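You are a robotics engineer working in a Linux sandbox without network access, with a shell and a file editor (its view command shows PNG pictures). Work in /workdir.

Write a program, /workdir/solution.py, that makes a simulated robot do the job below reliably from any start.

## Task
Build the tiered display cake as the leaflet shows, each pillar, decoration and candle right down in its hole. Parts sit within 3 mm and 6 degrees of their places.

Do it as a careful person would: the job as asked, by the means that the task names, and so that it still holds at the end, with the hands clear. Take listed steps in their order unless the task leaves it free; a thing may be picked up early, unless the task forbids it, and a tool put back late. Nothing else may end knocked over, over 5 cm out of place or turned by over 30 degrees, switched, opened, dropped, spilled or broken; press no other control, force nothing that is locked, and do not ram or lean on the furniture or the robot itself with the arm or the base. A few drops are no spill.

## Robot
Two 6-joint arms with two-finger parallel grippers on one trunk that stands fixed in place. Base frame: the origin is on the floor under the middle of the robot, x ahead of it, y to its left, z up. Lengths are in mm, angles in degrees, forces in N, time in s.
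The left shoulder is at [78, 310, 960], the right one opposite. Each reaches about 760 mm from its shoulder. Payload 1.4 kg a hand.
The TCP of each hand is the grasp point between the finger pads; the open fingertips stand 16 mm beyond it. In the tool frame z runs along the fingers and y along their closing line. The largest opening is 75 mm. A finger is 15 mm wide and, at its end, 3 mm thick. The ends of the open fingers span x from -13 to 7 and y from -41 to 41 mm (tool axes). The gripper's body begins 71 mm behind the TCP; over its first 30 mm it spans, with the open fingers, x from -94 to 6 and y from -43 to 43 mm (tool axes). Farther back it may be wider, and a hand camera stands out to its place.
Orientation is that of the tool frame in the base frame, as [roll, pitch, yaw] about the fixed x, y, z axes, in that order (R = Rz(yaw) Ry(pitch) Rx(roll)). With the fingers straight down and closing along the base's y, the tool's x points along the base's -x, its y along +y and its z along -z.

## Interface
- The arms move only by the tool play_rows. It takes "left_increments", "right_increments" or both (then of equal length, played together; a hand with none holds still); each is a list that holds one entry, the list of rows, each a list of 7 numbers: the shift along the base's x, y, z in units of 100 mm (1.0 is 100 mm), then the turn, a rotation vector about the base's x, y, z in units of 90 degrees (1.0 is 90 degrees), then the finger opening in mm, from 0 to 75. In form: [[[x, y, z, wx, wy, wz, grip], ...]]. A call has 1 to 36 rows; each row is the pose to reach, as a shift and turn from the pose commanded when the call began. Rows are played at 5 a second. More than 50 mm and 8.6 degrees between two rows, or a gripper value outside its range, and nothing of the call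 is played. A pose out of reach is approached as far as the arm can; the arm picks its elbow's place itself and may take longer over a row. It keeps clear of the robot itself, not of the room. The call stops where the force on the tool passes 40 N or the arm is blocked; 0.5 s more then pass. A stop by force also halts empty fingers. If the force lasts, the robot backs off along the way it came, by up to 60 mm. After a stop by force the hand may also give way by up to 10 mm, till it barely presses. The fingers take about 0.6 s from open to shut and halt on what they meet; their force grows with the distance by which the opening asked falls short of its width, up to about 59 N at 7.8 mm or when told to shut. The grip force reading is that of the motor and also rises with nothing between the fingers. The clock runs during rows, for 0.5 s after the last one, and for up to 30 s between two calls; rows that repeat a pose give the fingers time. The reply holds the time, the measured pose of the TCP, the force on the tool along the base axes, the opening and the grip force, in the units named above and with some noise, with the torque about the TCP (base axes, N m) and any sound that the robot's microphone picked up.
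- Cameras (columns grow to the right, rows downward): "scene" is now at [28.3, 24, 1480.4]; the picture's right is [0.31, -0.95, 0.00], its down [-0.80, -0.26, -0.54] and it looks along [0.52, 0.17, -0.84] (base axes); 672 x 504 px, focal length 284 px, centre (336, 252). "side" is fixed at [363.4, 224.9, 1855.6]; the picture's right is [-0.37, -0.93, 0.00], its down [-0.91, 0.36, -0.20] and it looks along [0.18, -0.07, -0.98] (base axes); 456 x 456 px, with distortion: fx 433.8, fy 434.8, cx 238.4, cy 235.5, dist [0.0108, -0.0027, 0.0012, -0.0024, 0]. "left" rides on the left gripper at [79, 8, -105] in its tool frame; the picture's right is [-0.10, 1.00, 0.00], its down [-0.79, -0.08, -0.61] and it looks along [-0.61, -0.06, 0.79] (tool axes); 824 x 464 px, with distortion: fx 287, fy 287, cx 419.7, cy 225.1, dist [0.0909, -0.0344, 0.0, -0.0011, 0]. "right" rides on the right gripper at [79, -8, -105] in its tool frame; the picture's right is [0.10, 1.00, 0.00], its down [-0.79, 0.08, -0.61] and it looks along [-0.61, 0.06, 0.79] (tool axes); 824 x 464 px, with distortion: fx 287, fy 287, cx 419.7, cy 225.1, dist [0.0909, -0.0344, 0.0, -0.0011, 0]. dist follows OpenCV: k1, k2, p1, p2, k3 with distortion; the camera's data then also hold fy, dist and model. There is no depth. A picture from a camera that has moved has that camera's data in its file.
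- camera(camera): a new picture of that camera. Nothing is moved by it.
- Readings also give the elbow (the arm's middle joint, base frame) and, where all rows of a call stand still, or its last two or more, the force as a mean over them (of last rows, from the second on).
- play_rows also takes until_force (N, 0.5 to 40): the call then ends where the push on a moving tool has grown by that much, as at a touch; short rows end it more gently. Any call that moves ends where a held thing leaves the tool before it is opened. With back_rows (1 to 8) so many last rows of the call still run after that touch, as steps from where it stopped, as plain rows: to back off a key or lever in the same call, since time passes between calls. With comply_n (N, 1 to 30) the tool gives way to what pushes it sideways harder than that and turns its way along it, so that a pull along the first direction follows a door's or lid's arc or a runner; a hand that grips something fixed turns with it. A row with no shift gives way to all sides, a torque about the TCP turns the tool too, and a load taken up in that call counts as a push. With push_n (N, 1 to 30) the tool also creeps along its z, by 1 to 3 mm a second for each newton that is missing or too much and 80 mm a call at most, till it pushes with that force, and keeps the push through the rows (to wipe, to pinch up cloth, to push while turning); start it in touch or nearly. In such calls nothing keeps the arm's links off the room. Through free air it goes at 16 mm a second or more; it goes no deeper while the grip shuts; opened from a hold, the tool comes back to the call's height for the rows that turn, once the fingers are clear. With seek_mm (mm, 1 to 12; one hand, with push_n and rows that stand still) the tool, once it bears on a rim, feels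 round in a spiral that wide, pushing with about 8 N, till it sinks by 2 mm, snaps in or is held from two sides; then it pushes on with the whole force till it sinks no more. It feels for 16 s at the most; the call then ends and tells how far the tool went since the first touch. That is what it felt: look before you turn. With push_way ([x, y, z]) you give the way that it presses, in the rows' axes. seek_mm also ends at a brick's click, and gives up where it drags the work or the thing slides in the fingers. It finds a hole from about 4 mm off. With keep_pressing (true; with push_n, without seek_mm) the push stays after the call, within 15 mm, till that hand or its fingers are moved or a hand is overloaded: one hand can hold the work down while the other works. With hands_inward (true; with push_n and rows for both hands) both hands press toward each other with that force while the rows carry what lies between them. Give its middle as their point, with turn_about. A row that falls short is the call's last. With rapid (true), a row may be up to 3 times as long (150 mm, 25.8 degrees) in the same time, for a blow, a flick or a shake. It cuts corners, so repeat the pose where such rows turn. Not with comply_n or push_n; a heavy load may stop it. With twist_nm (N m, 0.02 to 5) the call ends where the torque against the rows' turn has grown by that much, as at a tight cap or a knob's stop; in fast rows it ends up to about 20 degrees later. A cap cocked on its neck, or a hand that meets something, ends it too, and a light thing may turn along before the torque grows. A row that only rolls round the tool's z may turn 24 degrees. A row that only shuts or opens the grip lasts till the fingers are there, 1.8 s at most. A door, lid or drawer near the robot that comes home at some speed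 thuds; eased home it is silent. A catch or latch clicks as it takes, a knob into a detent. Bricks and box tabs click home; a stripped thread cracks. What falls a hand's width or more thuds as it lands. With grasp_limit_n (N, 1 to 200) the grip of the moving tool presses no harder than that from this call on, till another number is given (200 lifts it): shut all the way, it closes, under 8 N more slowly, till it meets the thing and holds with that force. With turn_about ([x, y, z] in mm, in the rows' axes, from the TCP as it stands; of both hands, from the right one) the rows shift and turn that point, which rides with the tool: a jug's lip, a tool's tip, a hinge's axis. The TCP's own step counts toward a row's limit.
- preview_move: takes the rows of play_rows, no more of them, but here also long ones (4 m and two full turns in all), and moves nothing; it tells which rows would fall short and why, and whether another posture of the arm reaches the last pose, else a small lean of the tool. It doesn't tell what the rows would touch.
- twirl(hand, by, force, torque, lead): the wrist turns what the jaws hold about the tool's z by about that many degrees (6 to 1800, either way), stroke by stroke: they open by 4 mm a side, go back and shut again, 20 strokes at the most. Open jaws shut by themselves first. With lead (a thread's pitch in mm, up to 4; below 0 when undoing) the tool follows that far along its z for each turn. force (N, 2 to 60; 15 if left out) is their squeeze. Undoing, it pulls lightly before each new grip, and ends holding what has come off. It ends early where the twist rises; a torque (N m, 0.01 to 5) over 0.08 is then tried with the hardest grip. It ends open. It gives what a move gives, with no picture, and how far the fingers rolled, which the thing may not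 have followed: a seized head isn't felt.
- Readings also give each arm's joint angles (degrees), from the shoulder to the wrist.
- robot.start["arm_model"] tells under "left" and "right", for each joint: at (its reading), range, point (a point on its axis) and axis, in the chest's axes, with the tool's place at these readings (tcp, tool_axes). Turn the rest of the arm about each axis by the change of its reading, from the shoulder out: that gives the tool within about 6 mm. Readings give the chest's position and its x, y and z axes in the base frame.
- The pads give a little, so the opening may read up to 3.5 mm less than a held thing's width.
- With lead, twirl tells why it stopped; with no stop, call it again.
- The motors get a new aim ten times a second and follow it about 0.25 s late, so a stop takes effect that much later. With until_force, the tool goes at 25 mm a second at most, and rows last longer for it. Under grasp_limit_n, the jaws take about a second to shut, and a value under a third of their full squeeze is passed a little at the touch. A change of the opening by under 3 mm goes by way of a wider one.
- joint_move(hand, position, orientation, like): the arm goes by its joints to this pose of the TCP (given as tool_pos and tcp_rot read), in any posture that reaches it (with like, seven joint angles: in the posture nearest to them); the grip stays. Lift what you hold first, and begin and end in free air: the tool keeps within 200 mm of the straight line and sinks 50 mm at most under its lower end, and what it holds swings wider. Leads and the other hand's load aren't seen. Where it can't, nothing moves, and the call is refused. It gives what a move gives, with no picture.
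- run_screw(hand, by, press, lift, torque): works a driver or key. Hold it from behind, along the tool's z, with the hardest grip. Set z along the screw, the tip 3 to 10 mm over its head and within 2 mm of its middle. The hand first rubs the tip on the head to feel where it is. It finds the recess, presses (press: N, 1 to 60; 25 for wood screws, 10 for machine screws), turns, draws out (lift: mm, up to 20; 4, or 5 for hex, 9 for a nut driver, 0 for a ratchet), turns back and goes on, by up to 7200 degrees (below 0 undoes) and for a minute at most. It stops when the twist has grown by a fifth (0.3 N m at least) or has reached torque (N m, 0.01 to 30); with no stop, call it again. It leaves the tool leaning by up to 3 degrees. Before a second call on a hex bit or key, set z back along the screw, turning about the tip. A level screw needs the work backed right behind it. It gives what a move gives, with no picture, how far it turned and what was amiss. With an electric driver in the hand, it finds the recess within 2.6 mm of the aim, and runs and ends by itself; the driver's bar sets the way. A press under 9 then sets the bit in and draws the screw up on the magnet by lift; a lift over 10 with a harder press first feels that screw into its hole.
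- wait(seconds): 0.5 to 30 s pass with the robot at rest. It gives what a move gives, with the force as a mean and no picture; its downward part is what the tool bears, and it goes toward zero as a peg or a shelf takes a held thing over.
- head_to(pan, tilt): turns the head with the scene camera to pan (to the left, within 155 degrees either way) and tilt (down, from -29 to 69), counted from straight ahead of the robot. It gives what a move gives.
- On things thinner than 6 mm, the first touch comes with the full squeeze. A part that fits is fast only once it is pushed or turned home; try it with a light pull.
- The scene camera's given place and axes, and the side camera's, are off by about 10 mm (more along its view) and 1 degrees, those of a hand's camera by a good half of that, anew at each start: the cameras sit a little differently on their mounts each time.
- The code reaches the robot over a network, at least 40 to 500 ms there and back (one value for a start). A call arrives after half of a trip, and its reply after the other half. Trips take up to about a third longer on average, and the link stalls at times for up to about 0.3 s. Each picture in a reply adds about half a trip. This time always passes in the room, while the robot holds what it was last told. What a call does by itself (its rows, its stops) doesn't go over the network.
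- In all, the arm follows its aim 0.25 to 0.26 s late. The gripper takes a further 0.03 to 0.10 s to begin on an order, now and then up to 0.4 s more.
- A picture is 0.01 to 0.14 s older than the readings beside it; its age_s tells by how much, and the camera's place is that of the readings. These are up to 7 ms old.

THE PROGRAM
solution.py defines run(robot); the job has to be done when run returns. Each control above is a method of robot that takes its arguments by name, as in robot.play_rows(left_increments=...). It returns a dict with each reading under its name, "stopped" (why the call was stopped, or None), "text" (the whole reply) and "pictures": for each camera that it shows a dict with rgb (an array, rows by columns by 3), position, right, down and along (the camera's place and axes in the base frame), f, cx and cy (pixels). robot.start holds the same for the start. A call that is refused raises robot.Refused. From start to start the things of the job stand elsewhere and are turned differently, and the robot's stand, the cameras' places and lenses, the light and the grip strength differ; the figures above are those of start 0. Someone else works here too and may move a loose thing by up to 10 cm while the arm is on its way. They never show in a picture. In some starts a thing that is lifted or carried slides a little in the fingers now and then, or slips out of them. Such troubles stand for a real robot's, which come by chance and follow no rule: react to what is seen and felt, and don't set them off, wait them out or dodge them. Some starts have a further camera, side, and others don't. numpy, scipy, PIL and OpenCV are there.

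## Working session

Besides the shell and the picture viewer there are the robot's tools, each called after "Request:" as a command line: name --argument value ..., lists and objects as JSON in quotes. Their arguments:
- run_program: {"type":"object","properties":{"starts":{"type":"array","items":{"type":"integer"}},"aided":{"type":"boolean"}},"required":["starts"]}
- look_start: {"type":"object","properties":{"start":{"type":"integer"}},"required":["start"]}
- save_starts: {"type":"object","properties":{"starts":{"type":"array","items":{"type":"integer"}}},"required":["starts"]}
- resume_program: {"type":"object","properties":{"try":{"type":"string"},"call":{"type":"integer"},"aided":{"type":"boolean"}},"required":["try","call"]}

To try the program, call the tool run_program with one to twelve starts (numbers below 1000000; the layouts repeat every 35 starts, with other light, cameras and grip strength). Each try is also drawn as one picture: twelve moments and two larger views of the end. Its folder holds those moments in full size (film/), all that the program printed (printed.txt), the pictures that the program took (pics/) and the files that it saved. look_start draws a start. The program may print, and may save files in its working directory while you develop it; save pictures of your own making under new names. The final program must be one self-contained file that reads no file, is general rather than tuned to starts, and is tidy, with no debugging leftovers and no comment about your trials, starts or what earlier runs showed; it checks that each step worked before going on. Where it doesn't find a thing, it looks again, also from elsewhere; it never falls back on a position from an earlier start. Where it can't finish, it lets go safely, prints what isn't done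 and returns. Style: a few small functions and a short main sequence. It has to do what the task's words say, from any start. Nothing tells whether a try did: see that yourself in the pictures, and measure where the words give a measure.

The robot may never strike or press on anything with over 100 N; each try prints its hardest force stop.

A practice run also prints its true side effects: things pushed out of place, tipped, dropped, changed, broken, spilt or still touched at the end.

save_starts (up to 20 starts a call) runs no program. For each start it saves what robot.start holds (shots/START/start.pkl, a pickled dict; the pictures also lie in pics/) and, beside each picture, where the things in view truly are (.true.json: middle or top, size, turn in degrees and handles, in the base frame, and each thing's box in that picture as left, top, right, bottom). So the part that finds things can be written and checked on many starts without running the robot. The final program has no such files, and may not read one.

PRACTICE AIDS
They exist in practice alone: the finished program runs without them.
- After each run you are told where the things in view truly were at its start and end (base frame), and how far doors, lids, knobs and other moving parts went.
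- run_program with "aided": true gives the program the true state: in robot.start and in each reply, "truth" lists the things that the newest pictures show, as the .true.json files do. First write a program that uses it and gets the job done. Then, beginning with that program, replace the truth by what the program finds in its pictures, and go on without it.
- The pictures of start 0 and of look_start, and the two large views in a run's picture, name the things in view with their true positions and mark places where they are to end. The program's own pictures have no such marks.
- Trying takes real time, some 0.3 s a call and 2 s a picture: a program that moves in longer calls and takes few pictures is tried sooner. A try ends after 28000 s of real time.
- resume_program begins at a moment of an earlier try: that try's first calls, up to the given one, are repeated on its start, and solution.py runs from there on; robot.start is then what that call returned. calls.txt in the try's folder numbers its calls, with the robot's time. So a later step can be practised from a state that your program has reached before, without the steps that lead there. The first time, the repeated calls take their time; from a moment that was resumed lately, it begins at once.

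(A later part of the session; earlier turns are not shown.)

```bash
cd /workdir && sed -n 620,1200p solution.py
```

```text
def discs(*rows):
    return [(0, 0, *row) for row in rows]


def stem(long, colour):
    return Lathe([(-long, 0.8), (3.5 - long, 2.6), (0, 2.6)], colour, 1.0)


def heart_shape():
    t = np.linspace(2 * np.pi, 0, 56, endpoint=False)
    across = 22 * np.sin(t) ** 3
    high = 31.6 + 1.375 * (13 * np.cos(t) - 5 * np.cos(2 * t) - 2 * np.cos(3 * t) - np.cos(4 * t))
    return [(Slab(np.c_[across, high], -3, 3, GOLD, 1.5), pose(turn=np.ones(3) * 120 / np.sqrt(3)))]


def rack(name, height, places):
    corners = [(55, -125), (55, 125), (-55, 125), (-55, -125)]
    shapes = [Slab(corners, -height, 0, WOOD, 4)]
    shapes += [hole for part, spots in places.items() for hole in holes(spots, part.bore)]
    return Kind(name, placed(shapes), [(55, 125, 0, -height, 0)], stand=height, period=360, places=places,
                repeats=(pose((0, -50, 0)), pose((0, 50, 0))))


BELL = Kind('bell', placed([Lathe([(0, 16.6), (2, 16.6), (8, 12.3), (24, 10.6), (29.2, 8.7), (32, 2.5), (34, 2.5),
                                   (37, 3.8), (41.5, 1.5)], GOLD), stem(23.5, GOLD)]),
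            discs((3, -24, 0), (16.6, 0, 5), (12.3, 5, 30), (4, 30, 42)), peg=24, bore=3.8, grip=22, width=22)
PILLAR = Kind('pillar', placed([Lathe([(-32, 2.2), (-26, 5), (0, 5), (0, 11.5), (3.8, 11.5), (8, 8.4), (47.5, 8.4),
                                       (55, 11.5), (60, 11.5)], WHITE), Ring((0, 0, 60), 6.8, DARK)]),
              discs((5, -32, 0), (11.5, 0, 6), (8.4, 6, 51), (11.5, 51, 60)), peg=32, bore=5.8, grip=54, width=22.5)
ROSE = Kind('rose', placed([Lathe([(0, 7.6), (4, 13.1), (10, 15.2), (17.3, 16.5), (17.5, 11.5), (21, 11.3), (23.5, 5)],
                                  RED, 2.2), stem(23.5, GREEN)]),
            discs((3, -24, 0), (15.5, 0, 18), (10, 18, 23)), peg=24, bore=3.8, grip=14, width=30, pinch=(1, 0, 10))
CANDLE = Kind('candle', placed([Lathe([(0, 4), (63, 4), (66, 1.5)], PURPLE), Lathe([(0, 4), (0.3, 4)], PURPLE, 0.6)]),
              discs((4, 0, 68)), peg=10, bore=4.7, grip=52, width=8)
HOLDER = Kind('candle holder', placed([Lathe([(0, 7.4), (11, 9), (14, 9)], TEAL), stem(16, TEAL)]),
              discs((3, -16, 0), (9, 0, 14)), peg=16, bore=3.6, grip=12, width=17, pinch=(2.5, 0, 11),
              places={CANDLE: [(0, 0, 4)]})
HEART = Kind('heart', heart_shape() + placed([Lathe([(0, 7.4), (2.5, 7.4)], GOLD), stem(20, GOLD)]),
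             discs((3, -20, 0), (7.4, 0, 22)) + [(0, 19, 3, 22, 48)], peg=20, bore=3.8, grip=37, width=44, period=180)
SMALL_TIER = Kind('small tier', placed([Lathe([(-34.4, 28), (-2.4, 28), (0, 25.6)], LIGHT, 2.5),
                                        Ring((0, 0, -34.4), 28, PINK, UP, 2.5),
                                        Lathe([(-42.8, 28.2), (-34.4, 28.2)], PINK, 2.5), *holes([(0, 0, 0)], 3.8)]),
                  discs((28, -45, 0)), stand=45, peg=30, grip=-8, width=56, pinch=(1, 0, 11), squeeze=25, weight=0.3,
                  places={HEART: [(0, 0, 0)]})
PINK_TIER = Kind('pink tier', placed([Lathe([(-53, 58), (-2.4, 58), (0, 55.6)], PINK, 3),
                                      Lathe([(0, 6.5), (28, 6.5), (30, 5)], (-0.3, 1, 0.3)),
                                      Lathe([(-60, 67.5), (-58, 67.5)], LIGHT, 6), *holes(round_about(43), 3.6)]),
                 discs((53, -73.4, -61), (68, -61, -56), (58, -56, 0), (6.5, 0, 30)), stand=73.4, peg=12.4, grip=18,
                 width=13, period=90, squeeze=45, weight=1.4,
                 places={HOLDER: round_about(43), SMALL_TIER: [(0, 0, 45)]})
LARGE_TIER = Kind('large tier', placed([Lathe([(-49.2, 97), (-2.3, 97), (0, 94.7)], LIGHT, 5),
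                                        Ring((0, 0, -49.2), 97.3, PINK, UP, 5),
                                        Lathe([(-63.8, 97.3), (-49.2, 97.3)], PINK, 5),
                                        Ring((0, 0, -70.8), 118, LIGHT, None, 8),
                                        *holes([(0, 0, 0), *round_about(76)], 4),
                                        *holes(round_about(46.7, 0, 45), 6.1)]),
                  discs((118, -82, -70), (98, -70, 0)), stand=82, period=90,
                  places={BELL: [(0, 0, 0)], PILLAR: round_about(46.7, 0, 45), ROSE: round_about(76),
                          PINK_TIER: [(0, 0, 121)]})
HIGH_RACK = rack('high rack', 42, {PILLAR: [(28, y, 0) for y in (-50, 0, 50, 100)],
                                   ROSE: [(-28, y, 0) for y in (-50, 0, 50, 100)], BELL: [(-28, -100, 0)]})
LOW_RACK = rack('low rack', 26, {CANDLE: [(28, y, -20) for y in (50, 0, -50, -100)],
                                 HOLDER: [(-28, y, 0) for y in (50, 0, -50, -100)], HEART: [(0, 100, 0)]})


class Thing:
    """A thing stands on the table, or rides on its parent: another thing or a hand."""

    def __init__(self, kind, frame=np.eye(4), parent=None):
        self.kind, self.parent, self.children = kind, None, []
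        self.source = None          # the parent and the pose that it was taken from
        self.put(frame, parent)

    @property
    def frame(self):
        return self.parent.frame @ self.local if self.parent else self.local

    @property
    def root(self):
        return self.lineage()[-1]

    @property
    def sunk(self):
        """How far it has to be lifted to come free."""
        return max(self.kind.peg, -self.local[2, 3]) if self.parent else 0.0

    def put(self, frame, parent):
        if self.parent:
            self.parent.children.remove(self)
        if parent:
            parent.children.append(self)
        self.parent = parent
        self.correct(frame)

    def stand_under(self, frame):
        self.put(upright((*origin(frame)[:2], TABLE_TOP + self.kind.stand), yaw_of(frame)), None)

    def family(self, but=()):
        return [self] + [member for child in self.children if child not in but for member in child.family(but)]

    def lineage(self):
        return [self] + (self.parent.lineage() if self.parent else [])

    def correct(self, frame):
        self.local = inverse(self.parent.frame) @ frame if self.parent else frame


def model_of(things, seen_from=np.eye(4)):
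    return [entry for thing in things for entry in moved(thing.kind.model, inverse(seen_from) @ thing.frame)]


def full_rack(kind):
    result = Thing(kind)
    for part, places in kind.places.items():
        for place in places:
            Thing(part, pose(place), result)
    return result


# ---------------------------------------------------------------- kinematics
# Joints: swing, shoulder, elbow, wrist pitch, wrist yaw, roll.

UPPER_ARM, FOREARM, WRIST_LINK, SHOULDER_OFFSET = 264.0, 252.3, 74.0, 20.0
LOWEST, HIGHEST = np.array([[-150, -90, 8, -71, -85, -115], [150, 100, 152, 99, 85, 115]])
WRIST_IN_TOOL = np.array([-44.0, 0.0, -166.4])


def arm_joints(base, tool, bias=0):
    """The joint angles for a tool pose, and how far the arm is from its limits there."""
    wrist, (x, y, z) = apply(tool, WRIST_IN_TOOL) - base, tool[:3, :3].T
    swing = np.arctan2(wrist[1], wrist[0])
    ahead, across = np.array([[np.cos(swing), np.sin(swing), 0], [-np.sin(swing), np.cos(swing), 0]])
    pitch = np.arctan2(z @ ahead, z[2]) % (2 * np.pi)
    out = wrist @ ahead - SHOULDER_OFFSET - WRIST_LINK * np.sin(pitch)
    high = wrist[2] - WRIST_LINK * np.cos(pitch)
    span = np.hypot(out, high)
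    elbow = np.arccos(np.clip((span ** 2 - UPPER_ARM ** 2 - FOREARM ** 2) / (2 * UPPER_ARM * FOREARM), -1, 0.99))
    shoulder = np.arctan2(out, high) - np.arctan2(FOREARM * np.sin(elbow), UPPER_ARM + FOREARM * np.cos(elbow))
    unrolled = ahead * np.cos(pitch) - UP * np.sin(pitch)
    joints = np.degrees([swing, shoulder, elbow, pitch - shoulder - elbow, np.arcsin(np.clip(z @ across, -1, 1)),
                         np.arctan2(-unrolled @ y, unrolled @ x)]) - bias
    wrist_spare = np.minimum(joints - LOWEST, HIGHEST - joints)[3:].min() - 2
    return joints, min(UPPER_ARM + FOREARM - span, 3 * (HIGHEST[2] - joints[2]), 3 * wrist_spare)


def arm_tool(base, joints):
    """The tool pose for these joint angles."""
    frame = upright(base, joints[0]) @ pose((SHOULDER_OFFSET, 0, 0))
    for angle, link in zip(joints[1:4], (UPPER_ARM, FOREARM, WRIST_LINK)):
        frame = frame @ pose(turn=(0, angle, 0)) @ pose((0, 0, link))
    return frame @ pose(turn=(-joints[4], 0, 0)) @ pose(turn=(0, 0, joints[5])) @ pose(-WRIST_IN_TOOL)


def link_points(base, joints):
    """Points along the middle of the forearm and the wrist."""
    pitch = np.radians(np.cumsum(joints[1:4]))
    links = np.c_[np.sin(pitch), np.zeros(3), np.cos(pitch)] * [[UPPER_ARM], [FOREARM], [WRIST_LINK]]
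    elbow, end, wrist = apply(upright(base, joints[0]), links.cumsum(0) + (SHOULDER_OFFSET, 0, 0))
    return np.vstack([np.linspace(elbow, end, 6), wrist])


# ---------------------------------------------------------------- room to move

BODY = [(np.eye(4), [(30, 80, 30, 600, 1500), (60, 300, 30, 0, 920), (160, 160, 10, 0, 835)]),
        *[(pose((-60, y, 0)), discs((60, 920, 1000))) for y in (-300, 300)]]


def solids_of(things):
    return [(inverse(thing.frame), thing.kind.solids) for thing in things]


def clouds(frames, points):
    return np.array([apply(frame, points) for frame in frames])


def clearance(cloud, solids, most=30.0, floor=TABLE_TOP):
    """For each set of points, its least distance from the table and the solids."""
    least, square = np.minimum(cloud[..., 2].min(1) - floor, most), (cloud ** 2).sum(-1)
    for back, prisms in solids:
        bound = max(length((depth + radius, width + radius, max(-low, high)))
                    for depth, width, radius, low, high in prisms)
        middle = origin(inverse(back))
        which, near = np.nonzero(square - 2 * cloud @ middle + middle @ middle < (bound + most) ** 2)
        x, y, z = apply(back, cloud[which, near]).T
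        for depth, width, radius, low, high in prisms:
            x_out, y_out = abs(x) - depth, abs(y) - width
            out = np.hypot(x_out.clip(0), y_out.clip(0)) + np.maximum(x_out, y_out).clip(max=0) - radius
            over = np.maximum(low - z, z - high)
            np.minimum.at(least, which, np.hypot(out.clip(0), over.clip(0)) + np.maximum(out, over).clip(max=0))
    return least


# ---------------------------------------------------------------- the arms

FRICTION = np.array([0.25, 0.9, 0.7, 0.55, 0.48, 0.37])     # how far each joint trails its command
SHAKE = FRICTION * (1, 1, -1, 1, 1, 1)                      # frees every joint but hardly moves the tool
STIFFNESS = np.array([80, 80, 80, 10, 10, 10])              # N m for each radian that it trails
GREATEST_ERROR = np.array([38, 38, 18, 6, 6, 6])            # of the tool's pose, once the bias is known
MOST_ROWS = 36


class Trouble(Exception):
    """A step did not work."""


class Lost(Trouble):
    """A thing is not where it was."""

    def __init__(self, thing, how='is not where it was'):
        super().__init__(f'the {thing.kind.name} {how}')
        self.thing = thing


class Fallen(Lost):
    """A part is neither in the hand nor in its place."""

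    def __init__(self, part):
        super().__init__(part, 'has fallen')


def plain_numbers(values):
    return np.asarray(values, float).tolist()


def straight_path(start, goal, pace=25.0, turn=4.5):
    step = step_between(start, goal)
    count = int(max(1, np.ceil(length(step[:3]) / pace), np.ceil(length(step[3:]) / turn)))
    return [nudged(start, step * (k + 1) / count) for k in range(count)]


class Arm:
    """One arm. Its frame is the tool's true pose: the reading, freed from the joints' bias and corrected by sight."""

    def __init__(self, robot, side):
        self.robot, self.side, self.children = robot, side, []
        self.base = np.array([60.0, 300.0 if side == 'left' else -300.0, 960.0])
        self.read(robot.start)
        self.command, self.opening, self.first_angles = self.reading, 75.0, self.angles
        self.set_bias(np.zeros(6))
        self.leeway, self.crowded = 3 * GREATEST_ERROR, False
        self.camera = self.mount = inverse(self.reading) @ camera_pose(robot.start['pictures'][side])

    def read(self, reply):
        self.reading = pose(reply[f'{self.side}_tool_pos'])
        self.reading[:3, :3] = Rotation.from_euler('xyz', reply[f'{self.side}_tcp_rot'], degrees=True).as_matrix()
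        self.angles, self.gap = arm_joints(self.base, self.reading)[0], reply[f'{self.side}_finger_gap']

    def set_bias(self, bias):
        """Starts afresh from this bias; the tool's place was read right in the arm's first posture."""
        read, true = (origin(arm_tool(self.base, self.first_angles + each)) for each in (0, bias))
        self.bias, self.twist = bias, np.eye(4)
        self.offset = self.datum = (read - true) * (1, 1, 0)

    @property
    def unbiased(self):
        return arm_tool(self.base, self.angles + self.bias) @ inverse(arm_tool(self.base, self.angles)) @ self.reading

    @property
    def frame(self):
        return shifted(self.unbiased @ self.twist, self.offset)

    def lineage(self):
        return [self]

    def error(self, frame):
        """By how much the readings err if the tool truly has this pose."""
        turn = step_between(np.eye(4), inverse(self.unbiased) @ frame)[3:]
        return np.r_[origin(frame) - origin(self.unbiased) - self.datum, turn]

    def may_be_at(self, frame):
        return (abs(self.error(frame)) < self.leeway).all()

    def correct(self, frame):
        error = np.clip(self.error(frame), -self.leeway, self.leeway)
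        self.offset, self.twist = self.datum + error[:3], pose(turn=error[3:])

    def solve(self, goal):
        """The joint angles for a true pose, as they are read and as they truly stand, and the slack of both."""
        read, read_slack = arm_joints(self.base, shifted(goal, -self.offset) @ self.twist.T, self.bias)
        true, true_slack = arm_joints(self.base, goal)
        return read, true, min(read_slack, true_slack)

    def joints(self, goal):
        read, true, _ = self.solve(goal)
        return np.clip(read - true + np.clip(true, LOWEST, HIGHEST), LOWEST, HIGHEST)

    def slack(self, goal):
        return self.solve(goal)[2]

    def bent(self, goal, least):
        """Whether the elbow keeps this much of a bend at the goal."""
        return min(joints[2] for joints in self.solve(goal)[:2]) > least

    def cramped(self, goal):
        """Whether the hand would come near the robot's own body at the goal."""
        return self.bent(goal, 140) or clearance(clouds([goal], hand_points(75, self.side)), BODY, floor=0)[0] < 25

    def tipped(self, goal, pivot):
        """The goal, tipped toward the shoulder about a point by the few degrees that it takes to reach it."""
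        axis = unit(np.cross(pivot - self.base, UP))
        frames = [pose(pivot, tilt * axis) @ pose(-pivot) @ goal for tilt in np.arange(0, 4.1, 0.5)]
        return next((frame for frame in frames if self.bent(frame, 13)), frames[-1])

    def frame_at(self, joints):
        return shifted(arm_tool(self.base, joints + self.bias) @ self.twist, self.offset)

    def play(self, postures, **options):
        """Commands these joint angles in turn; tells whether all of them were played."""
        commands = [self.command]
        for joints in postures:
            tool = arm_tool(self.base, np.clip(joints, LOWEST - 2, HIGHEST + 2))
            commands += straight_path(commands[-1], tool, 48, 8.4)
        for first in range(1, len(commands), MOST_ROWS):
            part = commands[first:first + MOST_ROWS]
            rows = [plain_numbers([*step_between(self.command, goal) / np.repeat([100, 90], 3), self.opening])
                    for goal in part]
            reply = self.robot.play_rows(**{f'{self.side}_increments': [rows]}, **options)
            self.read(reply)
            self.crowded = 'meet the other arm' in reply['text']
            played = not (reply['stopped'] or 'short by' in reply['text'])
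            self.command = part[-1] if played else self.reading
            self.check_hold(reply['stopped'] or '')
            if not played:
                return False
        return True

    def check_hold(self, stop):
        if self.children and (self.gap < 2.5 or 'left the tool' in stop):
            part = self.children[0]
            part.put(part.frame, None)
            raise Fallen(part)

    def give(self, joints, force):
        """How far the joints yield when the fingertips exert this force."""
        turns = np.vstack([np.zeros(6), np.eye(6)])
        tips = np.array([apply(arm_tool(self.base, joints + turn), TIP) for turn in turns])
        return np.degrees(np.degrees((tips[1:] - tips[0]) @ force / 1000) / STIFFNESS)

    def lead(self, joints, force=np.zeros(3)):
        """How far the joints' command has to be ahead of them, to bear the load and to exert this force."""
        force = force + UP * sum(thing.kind.weight for thing in self.children)
        return self.give(joints, force) if force.any() else np.zeros(6)

    def follow(self, path, force=np.zeros(3)):
        """Takes the tool through these poses, leading each joint by its friction and by its give."""
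        last, postures = self.joints(self.frame), []
        drag = np.clip(arm_joints(self.base, self.command)[0] - last - self.lead(last), -FRICTION, FRICTION)
        for goal in path:
            joints = self.joints(goal)
            drag = np.where(abs(joints - last) > 0.03, np.sign(joints - last) * FRICTION, drag)
            postures.append(joints + drag + self.lead(joints, force))
            last = joints
        return self.play(postures + postures[-1:])

    def move(self, goal, pace=25.0):
        return self.follow(straight_path(self.frame, goal, pace))

    def settle(self, goal, within=0.9, tries=3):
        """Brings the tool exactly to a pose nearby, with a fading shake that lets the joints slip."""
        count = 28 if within < 1.5 else 10
        swings = np.r_[np.linspace(2.1, 0.2, count) * (-1) ** np.arange(count), 0, 0]
        joints = self.joints(goal)
        for _ in range(tries):
            self.play(joints + self.lead(joints) + np.outer(swings, SHAKE))
            miss = step_between(self.frame_at(joints), self.frame)
            size = length(miss[:3])
            self.command = nudged(self.command, miss * min(np.clip(size / 4, 0.35, 0.9), 12 / (size + 0.1)))
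            if length(miss[:3] * (1, 1, 0.4)) < within:
                break

    def drift(self, point):
        """How far a point of the tool strays sideways for each millimetre of a dip."""
        out = (point - self.base) * (1, 1, 0)
        return unit(out) * (point[2] - self.base[2]) / (length(out) - SHOULDER_OFFSET)

    def dip(self, depth):
        """Lowers the tool by the shoulder alone, so that no other joint slips."""
        joints = arm_joints(self.base, self.command)[0]
        angle = np.degrees(depth / length((origin(self.frame) - self.base)[:2])) + FRICTION[1]
        self.play([joints + (0, turn, 0, 0, 0, 0) for turn in np.r_[np.linspace(0.5, angle, 6), angle]])

    def grip(self, opening, **options):
        self.opening = float(np.clip(opening, 0, 75))
        self.play([arm_joints(self.base, self.command)[0]] * 3, **options)

    def picture(self):
        """A picture taken with the arm at rest."""
        for _ in range(3):
            picture = self.robot.camera(camera=self.side)['pictures'][self.side]
            if length(picture['position'] - origin(self.reading @ self.mount)) < 2.5:
                break
            self.read(self.robot.wait(seconds=0.7))
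        return picture

    def look(self):
        picture = self.picture()
        return Shot(picture, self.frame @ self.camera)

    def clouds(self, frames, gap=None):
        """Points on the arm, the hand and what it holds (with a gap given: the empty hand), at these tool poses."""
        held = [apply(thing.local, thing.kind.rims) for thing in self.children]
        hand = hand_points(gap, self.side) if gap else np.vstack([hand_points(self.gap, self.side), *held])
        skin = 42 * np.vstack([circle(6), -UP])
        links = [(link_points(self.base, self.joints(frame))[:, None] + skin).reshape(-1, 3) for frame in frames]
        return np.concatenate([clouds(frames, hand), links], 1)

    def solids(self, frame=None):
        """The arm, as something for the other one to keep away from."""
        frame = self.frame if frame is None else frame
        links = [(pose(-point), discs((45, -45, 45))) for point in link_points(self.base, self.joints(frame))]
        return links + [(inverse(frame), [(0, 30, 25, -60, 20)]),
                        (inverse(frame @ pose((-40, 0, 0))), [(20, 5, 45, -200, -40)]),
                        (inverse(frame @ pose((55, 0, 0))), [(25, 0, 28, -140, -85)])]


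# ---------------------------------------------------------------- the scene

GOOD_SHARE, FAIR_SHARE = 0.45, 0.35


class World:
    """The two arms and all that is known to stand on the table."""

    def __init__(self, robot):
        self.robot = robot
        self.left, self.right = self.arms = Arm(robot, 'left'), Arm(robot, 'right')
        self.cake = Thing(LARGE_TIER)
        self.things = []
        self.table_edge = None      # the x at which the table begins
        self.home = None            # where the cake stood before it was drawn near

    def other(self, arm):
        return self.right if arm is self.left else self.left

    def add(self, thing):
        if thing not in self.things:
            self.things.append(thing)

    def held(self):
        return self.left.children + self.right.children

    def standing(self, but=()):
        """All things that no hand holds."""
        return [member for thing in self.things if not thing.parent for member in thing.family() if member not in but]

    def screens(self, seen):
        """All that may hide these things."""
        hands = [entry for arm in self.arms for entry in moved(hand_solids(arm.gap), arm.frame)]
        return hands + model_of([thing for thing in self.held() + self.standing() if thing not in seen])


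def occupants(parent, kind, spot):
    return [child for child in parent.children
            if child.kind is kind and length(origin(child.local)[:2] - spot[:2]) < 15]


def empty_places(things, kind):
    return [(parent, spot) for parent in things for spot in parent.kind.places.get(kind, ())
            if not occupants(parent, kind, spot)]


def own_model(thing):
    return model_of(thing.family(), thing.frame)


def find_on_table(world, shot, thing, centres):
    """Searches the squares round these centres; tells whether the thing is there."""
    yaws = yaw_of(thing.frame) + (np.arange(-40, 41, 10) if thing.kind.period == 360 else np.zeros(1))
    frames = [upright((x, y, TABLE_TOP + thing.kind.stand), yaw) for x, y in centres for yaw in yaws]
    found = search(shot, own_model(thing), frames, spread((8, 8, 2), 0.5, 8), world.screens(thing.family()))
    if thing.kind.period == 90:
        found = fit_turn(shot, own_model(thing), found.frame, spread(3, 1, 4), world.screens(thing.family()), 45)
    if found.worth < 0.5:
        return False
    thing.stand_under(found.frame)
    return True


def agree(world, arm, shot, thing, slip, turn, leading=True):
    """Brings the thing, the arm and the arm's picture into agreement; tells whether they do agree.

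    The thing stands level at a known height, which corrects the arm. Where it is on
    the table is taken from a leading arm, while a helping arm is itself corrected.
    """
    guess, model, screens = thing.frame, own_model(thing), world.screens(thing.family())
    free = spread((slip + 2, slip + 2, 0), 0, turn + 1) * leading
    own = spread((0.1, 0.1, slip / 2 + 2), slip / 6 + 1, 0.05) if leading else spread(slip, slip / 4, slip / 3)
    doubt = free + carried(own, arm.frame, guess)
    found = fit_widely(shot, model, guess, doubt, screens, 7 * slip)
    for start in [found.frame @ shift for shift in thing.kind.repeats if slip >= 10]:
        other = fit(shot, model, guess, doubt, screens, start=start)
        if other.worth > found.worth + 0.03:
            found = other
    if turn > 5 and thing.kind.period == 90:
        found = fit_turn(shot, model, found.frame, doubt, screens, min(45, 2 * turn))
    if found.worth < GOOD_SHARE or found.count < 35:
        return False
    settled = nudged(guess, free @ np.linalg.solve(doubt, step_between(guess, found.frame)))
    camera = settled @ inverse(found.frame) @ shot.frame
    if not arm.may_be_at(camera @ inverse(arm.camera)):
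        return False
    thing.put(settled, None)
    arm.correct(camera @ inverse(arm.camera))
    shot.frame = camera
    return True


def sight(world, arm, thing, slip, turn):
    """A picture that agrees with a thing on the table."""
    shot = arm.look()
    if not agree(world, arm, shot, thing, slip, turn):
        raise Lost(thing)
    return shot


def find_again(world, arm, thing, lean=25):
    """Looks for a thing round where it was, from several sides if need be."""
    last_seen = thing.frame
    nearby = origin(last_seen)[:2] + box_corners((-80, 80), (-80, 80), [0])[:, :2]
    for side in (0, 35, -35):
        take_view(world, arm, lookout(arm, origin(last_seen), side, lean))
        shot = arm.look()
        if agree(world, arm, shot, thing, 10, 25):
            return
        if find_on_table(world, shot, thing, nearby) and agree(world, arm, shot, thing, 8, 25):
            return
        thing.put(last_seen, None)
    raise Trouble(f'the {thing.kind.name} was not found again')


def adjust(world, shots, things, doubts, reaches=(7, 5, 3.5, 2.5, 2)):
    """Corrects arms and things all at once, each within its doubt, till the things fit all the arms' pictures.

    Tells for each arm and thing which points of the visible outline lie on edges.
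    """
    prior = block_diag(*map(np.linalg.inv, doubts.values()))
    gone = np.zeros(len(prior))
    for reach in reaches:
        evidence, rows = {}, []
        for (arm, shot), thing in product(shots.items(), things):
            shot.frame, members = arm.frame @ arm.camera, thing.family(but=things)
            seen = evidence[arm, thing] = Evidence(shot, model_of(members), world.screens(members), reach)
            signs = [(body in thing.lineage()) - (body is arm) for body in doubts]
            rows.append(np.hstack([sign * seen.jacobian(body.frame) for sign, body in zip(signs, doubts)]))
        step = robust_step(evidence.values(), np.vstack(rows), prior, -gone, reach)
        gone += step
        for body, nudge in zip(doubts, step.reshape(-1, 6)):
            body.correct(nudged(body.frame, nudge))
    return {key: seen.matches() for key, seen in evidence.items()}


def refuted(matches, share=FAIR_SHARE):
    return len(matches) >= 20 and matches.mean() < share


def lookout(arm, place, side, lean, far=410):
    """A pose from which the hand's camera sees a place from above and afar."""
    heading = bearing(place - arm.base) + side
    eye = apply(upright((*place[:2], TABLE_TOP + 50), heading) @ pose(turn=(0, 62 - 0.7 * lean, 0)), (-far, 0, 0))
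    tool = tool_pose(eye, heading, lean) @ pose(-origin(arm.camera))
    frames = [pulled_in(arm, tool, -out) for out in range(0, 300, 15)]
    return via(arm, next((frame for frame in frames if not arm.cramped(frame)), frames[-1]), 0, 0)


def viewpoints(arm, target, downs):
    """Poses within reach from which the hand's camera looks down on a point at these angles."""
    for turn, down, far, skew in product(range(-45, 46, 15), downs, (220, 280, 350, 430), (0, -20, 20)):
        heading = bearing(target - arm.base) + turn
        eye = apply(upright(target, heading) @ pose(turn=(0, down, 0)), (-far, 0, 0))
        frame = tool_pose(eye, heading + skew, 72 - down) @ pose(-origin(arm.camera))
        if arm.slack(frame) > 10:
            yield frame


def axis_marks(kind, frame):
    """Points round a part's axis, which show how much of it can be seen."""
    return apply(frame, [(x, y, z) for x, y, _ in 5 * circle(4) for z in np.linspace(kind.bottom, kind.top, 5)])


# ---------------------------------------------------------------- travelling
```

```bash
cd /workdir && sed -n 1200,1700p solution.py
```

```text
BERTH, WIDE_BERTH = 18.0, 25.0      # how far an arm keeps from things on its way up or down, and across


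def pulled_in(arm, frame, by):
    return shifted(frame, -by * unit((origin(frame) - arm.base) * (1, 1, 0)))


def via(arm, frame, height, back):
    """A pose within reach, above this one and drawn back toward the shoulder."""
    frame = shifted(frame, UP * max(0, height - frame[2, 3]))
    if not arm.cramped(pulled_in(arm, frame, back)):
        frame = pulled_in(arm, frame, back)
    for _ in range(30):
        if arm.bent(frame, 14):
            break
        frame = pulled_in(arm, frame, 5)
    return arm.frame_at(arm.joints(frame))


def joint_path(arm, start, goal):
    first, last = arm.joints(start), arm.joints(goal)
    count = len(straight_path(start, goal)) + 1
    return [arm.frame_at(joints) for joints in np.linspace(first, last, count + 1)[1:]]


def obstacles(world, arm):
    return solids_of(world.standing()) + world.other(arm).solids() + BODY


def above(world, arm, frame, rise, back):
    """The first pose, from this far above the given one upward, where the open hand is well clear of everything."""
    frames = [via(arm, frame, frame[2, 3] + more, back) for more in range(rise, rise + 200, 20)]
    return frames[(clearance(arm.clouds(frames, 75), obstacles(world, arm), 25) - np.arange(len(frames)) / 2).argmax()]


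def way_over(arm, goal, height, back):
    """A path up, across and down, with a halt at each corner."""
    start = arm.frame
    first, second = via(arm, start, height, back), via(arm, goal, height, back)
    path = [*straight_path(start, first), first, *joint_path(arm, first, second), second, *straight_path(second, goal)]
    return [arm.frame_at(arm.joints(frame)) for frame in path]


def spare_room(arm, path, solids):
    """How much more room a path has than it needs; it may be tight only straight above its ends."""
    frames = [arm.frame]
    for frame in path:
        frames += straight_path(frames[-1], frame, 13, 3)
    room, places = clearance(arm.clouds(frames), solids), np.array(frames)[:, :3, 3]
    away = places[:, None] - places[[0, -1]]
    needed = room[[0, -1]] - 3 + np.linalg.norm(away, axis=2) / 12
    wanted = needed + np.linalg.norm(away[..., :2], axis=2)
    return min((room - needed.min(1).clip(max=BERTH)).min(), (room - wanted.min(1).clip(max=WIDE_BERTH)).min() / 3)


def travel(world, arm, goal):
    """Takes the hand to a pose on the lowest way that is clear."""
    solids, low, ways = obstacles(world, arm), min(arm.frame[2, 3], goal[2, 3]), []
    for rise, back in sorted(product(range(0, 390, 30), (0, 60, 130)), key=sum):
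        path = way_over(arm, goal, low + rise, back)
        spare = spare_room(arm, path, solids)
        ways.append((spare - (rise + back) / 200, spare, path))
        if spare >= 0:
            break
    else:
        _, spare, path = max(ways, key=lambda way: way[0])
    if spare < -8 or clearance(arm.clouds([goal]), solids)[0] < -2 or not arm.follow(path):
        raise Trouble(f'the {arm.side} hand found no free way')


def resting_pose(arm):
    sign = np.sign(arm.base[1])
    return tool_pose(arm.base + (170, sign * 230, 90), sign * 50, 25)


def rest(world, arm):
    if length(origin(arm.frame) - origin(resting_pose(arm))) > 40:
        travel(world, arm, resting_pose(arm))


def take_view(world, arm, view):
    """Brings an empty hand to a pose for looking, with its fingers and the other arm out of the picture."""
    rest(world, world.other(arm))
    travel(world, arm, above(world, arm, view, 0, 0))
    if arm.opening < 75:
        arm.grip(75)


def calibrate(arm):
    """Finds the hand's camera on its mount, with the fingers against the bare wall."""
    stated, best = arm.camera, 0.0
    for lean, height in ((70, 140), (85, 200), (45, 100)):
        arm.move(tool_pose(arm.base + (430, np.sign(arm.base[1]) * 120, height), 0, lean))
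        camera, share = camera_on_tool(arm.picture(), stated, 75)
        if share > best:
            arm.camera, best = camera, share
        if best > 0.85:
            return


def find_bias(world, arm, cake):
    """Finds how far the wrist's joints stand from their readings, from how the level cake looks at several leans."""
    sightings = []

    def misfit(wrist):
        tilts = [arm_tool(arm.base, angles + np.r_[0, 0, 0, wrist])[2, :3] - up for angles, up in sightings]
        return np.r_[np.degrees(np.ravel(tilts)), wrist / 10]

    for lean in (25, 55, 15):
        find_again(world, arm, cake, lean)
        sightings.append((arm.angles, arm.frame[2, :3]))
        found = least_squares(misfit, np.zeros(3), loss='soft_l1')
        arm.set_bias(np.r_[0, 0, 0, found.x])
    find_again(world, arm, cake)
    arm.leeway = GREATEST_ERROR


def table_margin(shot, cake):
    """How far in front of the cake's middle the table begins."""
    front, across = np.arange(130.0, 340), cake[1] + np.arange(-250.0, 200, 5)
    colours = shot.colours(shot.project(box_corners(cake[0] - front, across, [TABLE_TOP])).reshape(len(front), -1, 2))
    return front[2 + abs(colours[4:] - colours[:-4]).sum(-1).clip(0, 30).mean(1).argmax()]


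def survey(world, things):
    """Finds the things with the head's camera, from several sides if need be."""
    table = list(product((440, 600, 760), range(-320, 700, 160)))
    for pan, tilt in ((15, 52), (35, 48), (-8, 50), (15, 40)):
        world.robot.head_to(pan=pan, tilt=tilt)
        picture = world.robot.camera(camera='scene')['pictures']['scene']
        shot = Shot(picture, camera_pose(picture))
        things = [thing for thing in things if not find_on_table(world, shot, thing, table)]
        if not things:
            return shot
    raise Trouble('not found: ' + ', '.join(thing.kind.name for thing in things))


# ---------------------------------------------------------------- choosing a grasp

LEANS = np.arange(10, 76, 5)
HEADINGS = np.arange(0, 360, 7.5)
HOVER = 5.0         # how far a peg's tip stands over its hole while it is lined up
CHANCE = np.random.default_rng(0)


@dataclass
class Grasp:
    arm: Arm
    part: Thing
    hold: np.ndarray        # the tool in the part's frame
    room: float
    score: float


@dataclass
class Plan:
    arm: Arm
    part: Thing
    parent: Thing
    seat: np.ndarray        # the part in its new parent's frame
    tilt: float             # how far it is tipped about its lower end on its way in


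def grasp_on(kind, heading, lean):
    return tool_pose(kind.grip * UP, heading, lean) @ pose(-np.array(kind.pinch))


@lru_cache
def all_grasps(kind):
    return np.array([[grasp_on(kind, heading, lean) for heading in HEADINGS] for lean in LEANS])


def wide_open(kind):
    return min(75, kind.width + 20)


def just_open(kind):
    return min(75, kind.width + 7)


def rate(world, arm, part, tools, gap, lifts, mark, variety):
    """The hand's clearance and ease for a table of tool poses on a part; it counts if its camera sees the mark."""
    others = world.standing(but=part.family())
    solids = solids_of(others) + BODY
    room, ease = np.full((2, *tools.shape[:2]), -99.0)
    for row, frames in enumerate(tools):
        fine = [column for column, tool in enumerate(frames)
                if arm.slack(shifted(tool, lifts[-1] * UP)) > 4 and arm.slack(tool) > 4]
        if fine:
            levels = [[shifted(tool, lift * UP) for tool in frames[fine]] for lift in lifts]
            room[row, fine] = np.min([clearance(arm.clouds(lifted, gap), solids) for lifted in levels], 0)
        for column, tool in zip(fine, frames[fine]):
            joints, _, slack = arm.solve(tool)
            lean = angle_between(tool[:3, 2], -UP)
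            ease[row, column] = min(slack, 30) / 8 - abs(joints[4]) / 50 - abs(lean - 42) / 25
    eyes = (tools @ arm.camera)[..., :3, 3].reshape(-1, 3) + (lifts[-1] - 3) * UP
    in_view = ~hidden(mark, eyes, model_of(others)).reshape(room.shape)
    return room, ease + room.clip(max=20) / 4 + 4 * in_view + CHANCE.normal(0, variety, tools.shape[1])


def rate_at_source(world, arm, part, variety):
    kind, lifts = part.kind, (4, part.sunk + 8)
    mark = apply(part.frame, (kind.grip - 5) * UP)
    return rate(world, arm, part, part.frame @ all_grasps(kind), wide_open(kind), lifts, mark, variety)


def rate_at_place(world, arm, part, seat, holds, variety):
    kind = part.kind
    lifts, mouth = (min(8, kind.peg / 2), kind.peg + HOVER + 3), apply(seat, (kind.bottom + kind.peg + 2) * UP)
    return rate(world, arm, part, seat @ holds, just_open(kind), lifts, mouth, variety)


def worth_of(room):
    return 3 * room.clip(max=6) + room.clip(max=14)


def fitting(kind, turns):
    """Which of these turns leave a part right for its place."""
    return turns % 180 == 0 if kind.period else np.ones(turns.shape, bool)


def best_grasp(world, parts, seat, variety):
    """The arm, part and hold with the most room, both at the part and at its place."""
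    kind, grasps = parts[0].kind, []
    allowed = fitting(kind, HEADINGS[:, None] - HEADINGS)
    if kind is HEART:
        allowed &= fitting(kind, HEADINGS)[:, None]     # gripped square, it lines itself up between the pads
    for arm in world.arms:
        there, ease_there = rate_at_place(world, arm, parts[0], seat, all_grasps(kind), variety)
        for part in parts:
            here, ease_here = rate_at_source(world, arm, part, variety)
            room = np.where(allowed, np.minimum(here[:, :, None], there[:, None, :]), -99)
            score = worth_of(room) + ease_here[:, :, None] + ease_there[:, None, :]
            lean, first, second = np.unravel_index(score.argmax(), score.shape)
            grasps.append(Grasp(arm, part, all_grasps(kind)[lean, first], room[lean, first, second], score.max()))
    return max(grasps, key=lambda grasp: grasp.score)


def tipped_hold(part, tilt):
    """The tool in the frame of an upright part, if the part that it holds is in truth tipped about its lower end."""
    hold, tip = inverse(part.local), part.kind.bottom * UP
    return pose(tip, tilt * hold[:3, 1]) @ pose(-tip) @ hold


def best_plan(world, part, parent, seat, variety):
    """Turns a held part, and tips it a little if need be, so that the hand has most room at its place."""
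    tilts = np.array([0] if part.kind.stand else [0, 4, -4] if part.kind is CANDLE else [0, 4, -4, 8, -8])
    turns = [upright((0, 0, 0), turn) for turn in HEADINGS[fitting(part.kind, HEADINGS)]]
    holds = np.array([[turn @ tipped_hold(part, tilt) for turn in turns] for tilt in tilts])
    room, ease = rate_at_place(world, part.parent, part, parent.frame @ seat, holds, variety)
    row, column = np.unravel_index((worth_of(room) + ease - 1.5 * abs(tilts)[:, None]).argmax(), room.shape)
    if room[row, column] < -3:
        raise Trouble(f'the hand has no room to put in the {part.kind.name}')
    return Plan(part.parent, part, parent, seat @ turns[column], tilts[row])


def working_place(world, cake):
    """Where the cake is within easy reach, safely on the table and clear of the racks."""
    x = max(world.table_edge + 105, 455)
    places = [np.array([x, y, cake.frame[2, 3]]) for y in cake.frame[1, 3] + np.arange(-120, 121, 10)]
    rim, others = circle(36) * 118 - 60 * UP, solids_of(world.standing(but=cake.family()))

    def worth(place):
        way = [pose(spot) for spot in np.linspace(origin(cake.frame), place, 6)[1:]]
        room = clearance(clouds(way, rim), others, 50, floor=0)
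        return min(room.min(), 15) * 5 + room[-1] - abs(place[1] - 190) / 8
    return max(places, key=worth)


# ---------------------------------------------------------------- picking up

ARM_DOUBT = spread(2, 0.7, 0.7)


def in_its_place(part):
    return spread(0.6, 0.2 if part.kind.stand else 1.5, 0.7)


def in_the_hand(arm, part, slide=1.0, depth=0.25):
    """How a held part may have slid and swung between the pads; depth is along the hand camera's view."""
    view = unit((part.kind.pinch - origin(arm.camera)) * (1, 0, 1))
    axes = np.kron(np.eye(2), arm.frame[:3, :3] @ np.c_[np.cross((0, 1, 0), view), (0, 1, 0), view])
    doubt = np.diag(np.array([2 * slide, 0.5, depth, 1.2, 3 * slide, 1.2]) ** 2)
    return carried(axes @ doubt @ axes.T, arm.frame @ pose(part.kind.pinch), part.frame)


def locate(world, arm, part, slip, turn):
    """Sights what a part stands in, and then the part itself."""
    shot = sight(world, arm, part.root, slip, turn)
    if part.parent:
        adjust(world, {arm: shot}, [part.root, part], {arm: ARM_DOUBT, part: in_its_place(part)}, (5, 3.5, 2.5, 2))


def overlook(world, grasp):
    """A pose well above a part, in a posture like the grasp's, from which the hand's camera sees it."""
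    arm, part, tool = grasp.arm, grasp.part, grasp.part.frame @ grasp.hold
    target, marks = apply(part.frame, part.kind.grip * UP), axis_marks(part.kind, part.frame)
    frames = [above(world, arm, tool, 110, 70), *viewpoints(arm, target, (35, 50))]
    rooms = clearance(arm.clouds(frames, 75), obstacles(world, arm))
    screens = model_of(world.standing(but=part.root.family()))

    def cost(frame, room):
        camera = frame @ arm.camera
        askance = angle_between(camera[:3, 2], target - origin(camera))
        faults = max(0, 25 - room) + max(0, askance - 28) + max(0, target[2] + 90 - frame[2, 3])
        unseen = hidden(origin(camera), marks, screens).mean()
        return 10 * faults + 150 * unseen + length(arm.joints(frame) - arm.joints(tool))
    return frames[np.argmin([*map(cost, frames, rooms)])]


def stands_as_planned(world, grasp):
    """Looks at the part from well above; tells whether it stands where it was thought to."""
    arm, part, before = grasp.arm, grasp.part, grasp.part.frame
    take_view(world, arm, overlook(world, grasp))
    sight(world, arm, part.root, 11, 6)
    return length(origin(part.frame) - origin(before)) < 12


def find_in_hand(world, part, shots):
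    """Finds a held part anew, in case it has slid or swung between the pads."""
    arm, before, stereo, screens = part.parent, part.frame, len(shots) > 1, world.screens([part])
    pinch, closing, axis = apply(arm.frame, part.kind.pinch), arm.frame[:3, 1], before[:3, 2]
    turns = [*np.outer((5, -5), np.cross(closing, axis)), *np.outer((10, -10, 20, -20, 32, -32), closing)]
    slides = [before, slide_onto(shots[arm], part.kind.model, before, in_the_hand(arm, part, 3), screens, 30),
              shifted(before, -7 * axis), shifted(before, 7 * axis)]
    expected = sum(len(visible_outline(shot, model_of([part]), screens)[0]) for shot in shots.values())
    best, best_frame = FAIR_SHARE, before
    for start in slides + [pose(pinch, turn) @ pose(-pinch) @ before for turn in turns]:
        part.correct(start)
        doubts = {part: in_the_hand(arm, part, 1.5, 3 if stereo else 0.25)}
        matches = np.concatenate([*adjust(world, shots, [part], doubts, (10, 7, 5, 3.5, 2.5, 2)).values()])
        share = matches.sum() / max(len(matches), expected, 45) - 0.1 * (start is not before)
        if share > best:
            best, best_frame = share, part.frame
        if best > 0.85 or start is slides[-1] and best > (0.72 if stereo else 0.62):
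            break
    part.correct(best_frame)


def holds(arm, kind):
    return -5 < arm.gap - kind.width < 4


def take_hold(world, arm, part, hold):
    """Closes the hand on a part, with the tool at this pose in the part's frame."""
    kind = part.kind
    over = kind.top - kind.grip + 22

    def tool(lift):
        return arm.tipped(shifted(part.frame @ hold, lift * UP), apply(part.frame, kind.grip * UP) + lift * UP)

    arm.grip(wide_open(kind))
    travel(world, arm, tool(over + 10))
    locate(world, arm, part, 7, 3)
    arm.follow(straight_path(arm.frame, tool(over), 8) + straight_path(tool(over), tool(4), 10))
    locate(world, arm, part, 3, 1)
    arm.settle(tool(0), within=1.2)
    arm.grip(0, grasp_limit_n=kind.squeeze)
    if not holds(arm, kind):
        let_go(arm, kind)
        raise Lost(part)


def let_go(arm, kind):
    arm.grip(max(just_open(kind), arm.gap + 6))
    arm.move(via(arm, arm.frame, arm.frame[2, 3] + kind.top - kind.grip + 22, 0), pace=8)


def pick(world, grasp):
    arm, part = grasp.arm, grasp.part
    rest(world, world.other(arm))
    take_hold(world, arm, part, grasp.hold)
    rise = part.sunk + 15
    if part.root is not world.cake:
        part.source = part.parent, part.local
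    part.put(part.frame, arm)
    part.local = shifted(part.local, (0, -apply(part.local, part.kind.grip * UP)[1], 0))
    top = arm.tipped(shifted(arm.frame, rise * UP), origin(part.frame) + rise * UP)
    arm.move(top, pace=6)
    find_in_hand(world, part, {arm: arm.look()})


# ---------------------------------------------------------------- putting in place

# Only the holes in its top show how the pink tier is turned; a white pillar shows best against the table.
VIEWING_ANGLES = {PINK_TIER: (35, 45), PILLAR: (22, 35)}
USUAL_ANGLES, SPARE_ANGLES = (10, 22, 35), (20, 28)


def seat_of(plan, lift=0.0):
    return shifted(plan.parent.frame @ plan.seat, lift * UP)


def tool_for(plan, lift):
    """The tool's pose with the held part this far over its seat."""
    seat = seat_of(plan, lift)
    return plan.arm.tipped(seat @ tipped_hold(plan.part, plan.tilt), apply(seat, plan.part.kind.bottom * UP))


def tip_offset(plan):
    """Where the part's lower end is, counted from where it belongs."""
    tip = plan.part.kind.bottom * UP
    return apply(plan.part.frame, tip) - apply(seat_of(plan), tip)


def side_view(world, plan, lift, angles, variety):
    """The worth and pose of the other hand's best crosswise view of the part this far over its seat."""
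    arm, helper, kind = plan.arm, world.other(plan.arm), plan.part.kind
    tool, hovering = tool_for(plan, lift), seat_of(plan, lift)
    target, marks = apply(hovering, kind.bottom * UP), axis_marks(kind, hovering)
    frames = list(viewpoints(helper, target, angles))
    if not frames:
        return 0.0, None
    cloud = helper.clouds(frames)
    first_arm = arm.solids(tool_for(plan, 0)) + arm.solids(tool_for(plan, kind.peg + 60))
    clear = ((clearance(cloud, solids_of(world.standing()) + [(inverse(hovering), kind.solids)] + BODY, 40) > 30)
             & (clearance(cloud, first_arm, 60) > 48))
    screens = moved(hand_solids(arm.gap), tool) + model_of(world.standing())

    def worth(frame):
        eye = origin(frame @ helper.camera)
        across = np.cross(unit(target - eye), unit(target - origin(tool @ arm.camera)))
        return length(across) * np.mean(~hidden(eye, marks, screens)) ** 2 * 500 / (length(target - eye) + 200)
    worths = np.array([worth(frame) if free else 0 for frame, free in zip(frames, clear)])
    return worths.max(), frames[(worths * CHANCE.normal(1, variety / 8, len(frames))).argmax()]


def take_up_stations(world, plan, variety):
    """Brings the part over its place and the other hand to where it sees it; gives the arms that watch."""
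    arm, helper, kind = plan.arm, world.other(plan.arm), plan.part.kind
    worth, view, lift = 0.0, None, kind.peg + 25
    for angles, height in product((VIEWING_ANGLES.get(kind, USUAL_ANGLES), SPARE_ANGLES), (HOVER, 60)):
        other_worth, other_view = side_view(world, plan, kind.peg + height, angles, variety)
        if other_worth > 1.5 * worth:
            worth, view, lift = other_worth, other_view, kind.peg + max(height, 25)
        if worth >= 0.2:
            break
    travel(world, arm, via(arm, tool_for(plan, lift), 0, 0))
    if worth < 0.08:
        return [arm]
    travel(world, helper, view)
    return [arm, helper]


def align(world, plan, shots):
    """Roughly aligns the arms with the cake; drops the helper's picture if it does not agree."""
    arm, part, root = plan.arm, plan.part, plan.parent.root
    find_in_hand(world, part, {arm: shots[arm]})
    agreed = [each for each, shot in shots.items() if agree(world, each, shot, root, 10, 3, leading=each is arm)]
    if not agreed:
        raise Lost(root)
    if arm not in agreed:
        doubt = carried(spread(8, 2, 3), arm.frame, part.frame)
        found = fit_widely(shots[agreed[0]], part.kind.model, part.frame, doubt, world.screens([part]), 35)
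        if found.share < GOOD_SHARE or not arm.may_be_at(found.frame @ inverse(part.local)):
            raise Lost(root)
        arm.correct(found.frame @ inverse(part.local))
    return {each: shot for each, shot in shots.items() if each is arm or each in agreed}


def refine(world, plan, shots):
    """Fits the arms, the held part and its place to the pictures; tells whether all of them fit well."""
    arm, part, parent, root = plan.arm, plan.part, plan.parent, plan.parent.root
    stereo = any(len(visible_outline(shot, model_of([part]), world.screens([part]))[0]) > 25
                 for each, shot in shots.items() if each is not arm)
    doubts = {each: ARM_DOUBT for each in shots} | {part: in_the_hand(arm, part, depth=2 if stereo else 0.25)}
    if parent is not root:
        doubts[parent] = in_its_place(parent)
    before = part.local
    matches = adjust(world, shots, [*dict.fromkeys([root, parent, part])], doubts)
    if any(refuted(matches[each, part], GOOD_SHARE) for each in shots):
        part.local = before
        return False
    return not any(refuted(np.r_[matches[each, root], matches[each, parent]], GOOD_SHARE) for each in shots)


def make_room(arm, helper):
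    """Draws the helping hand back a little if it was in the other one's way."""
    if arm.crowded:
        away = (apply(helper.frame, WRIST_IN_TOOL) - apply(arm.frame, WRIST_IN_TOOL)) * (1, 1, 0)
        helper.move(shifted(helper.frame, 18 * unit(away)))
        arm.crowded = False


def watch(world, plan, eyes, afresh=False):
    """Measures the held part and its place with these arms' cameras; tells whether they were seen well."""
    make_room(plan.arm, world.other(plan.arm))
    shots = {each: each.look() for each in eyes}
    well = not afresh and refine(world, plan, shots)
    if not well:
        shots = align(world, plan, shots)
        well = refine(world, plan, shots)
    if not well:
        find_in_hand(world, plan.part, shots)
        well = refine(world, plan, shots)
    return well


def line_up(world, plan, eyes):
    """Brings the part's lower end right over its hole."""
```

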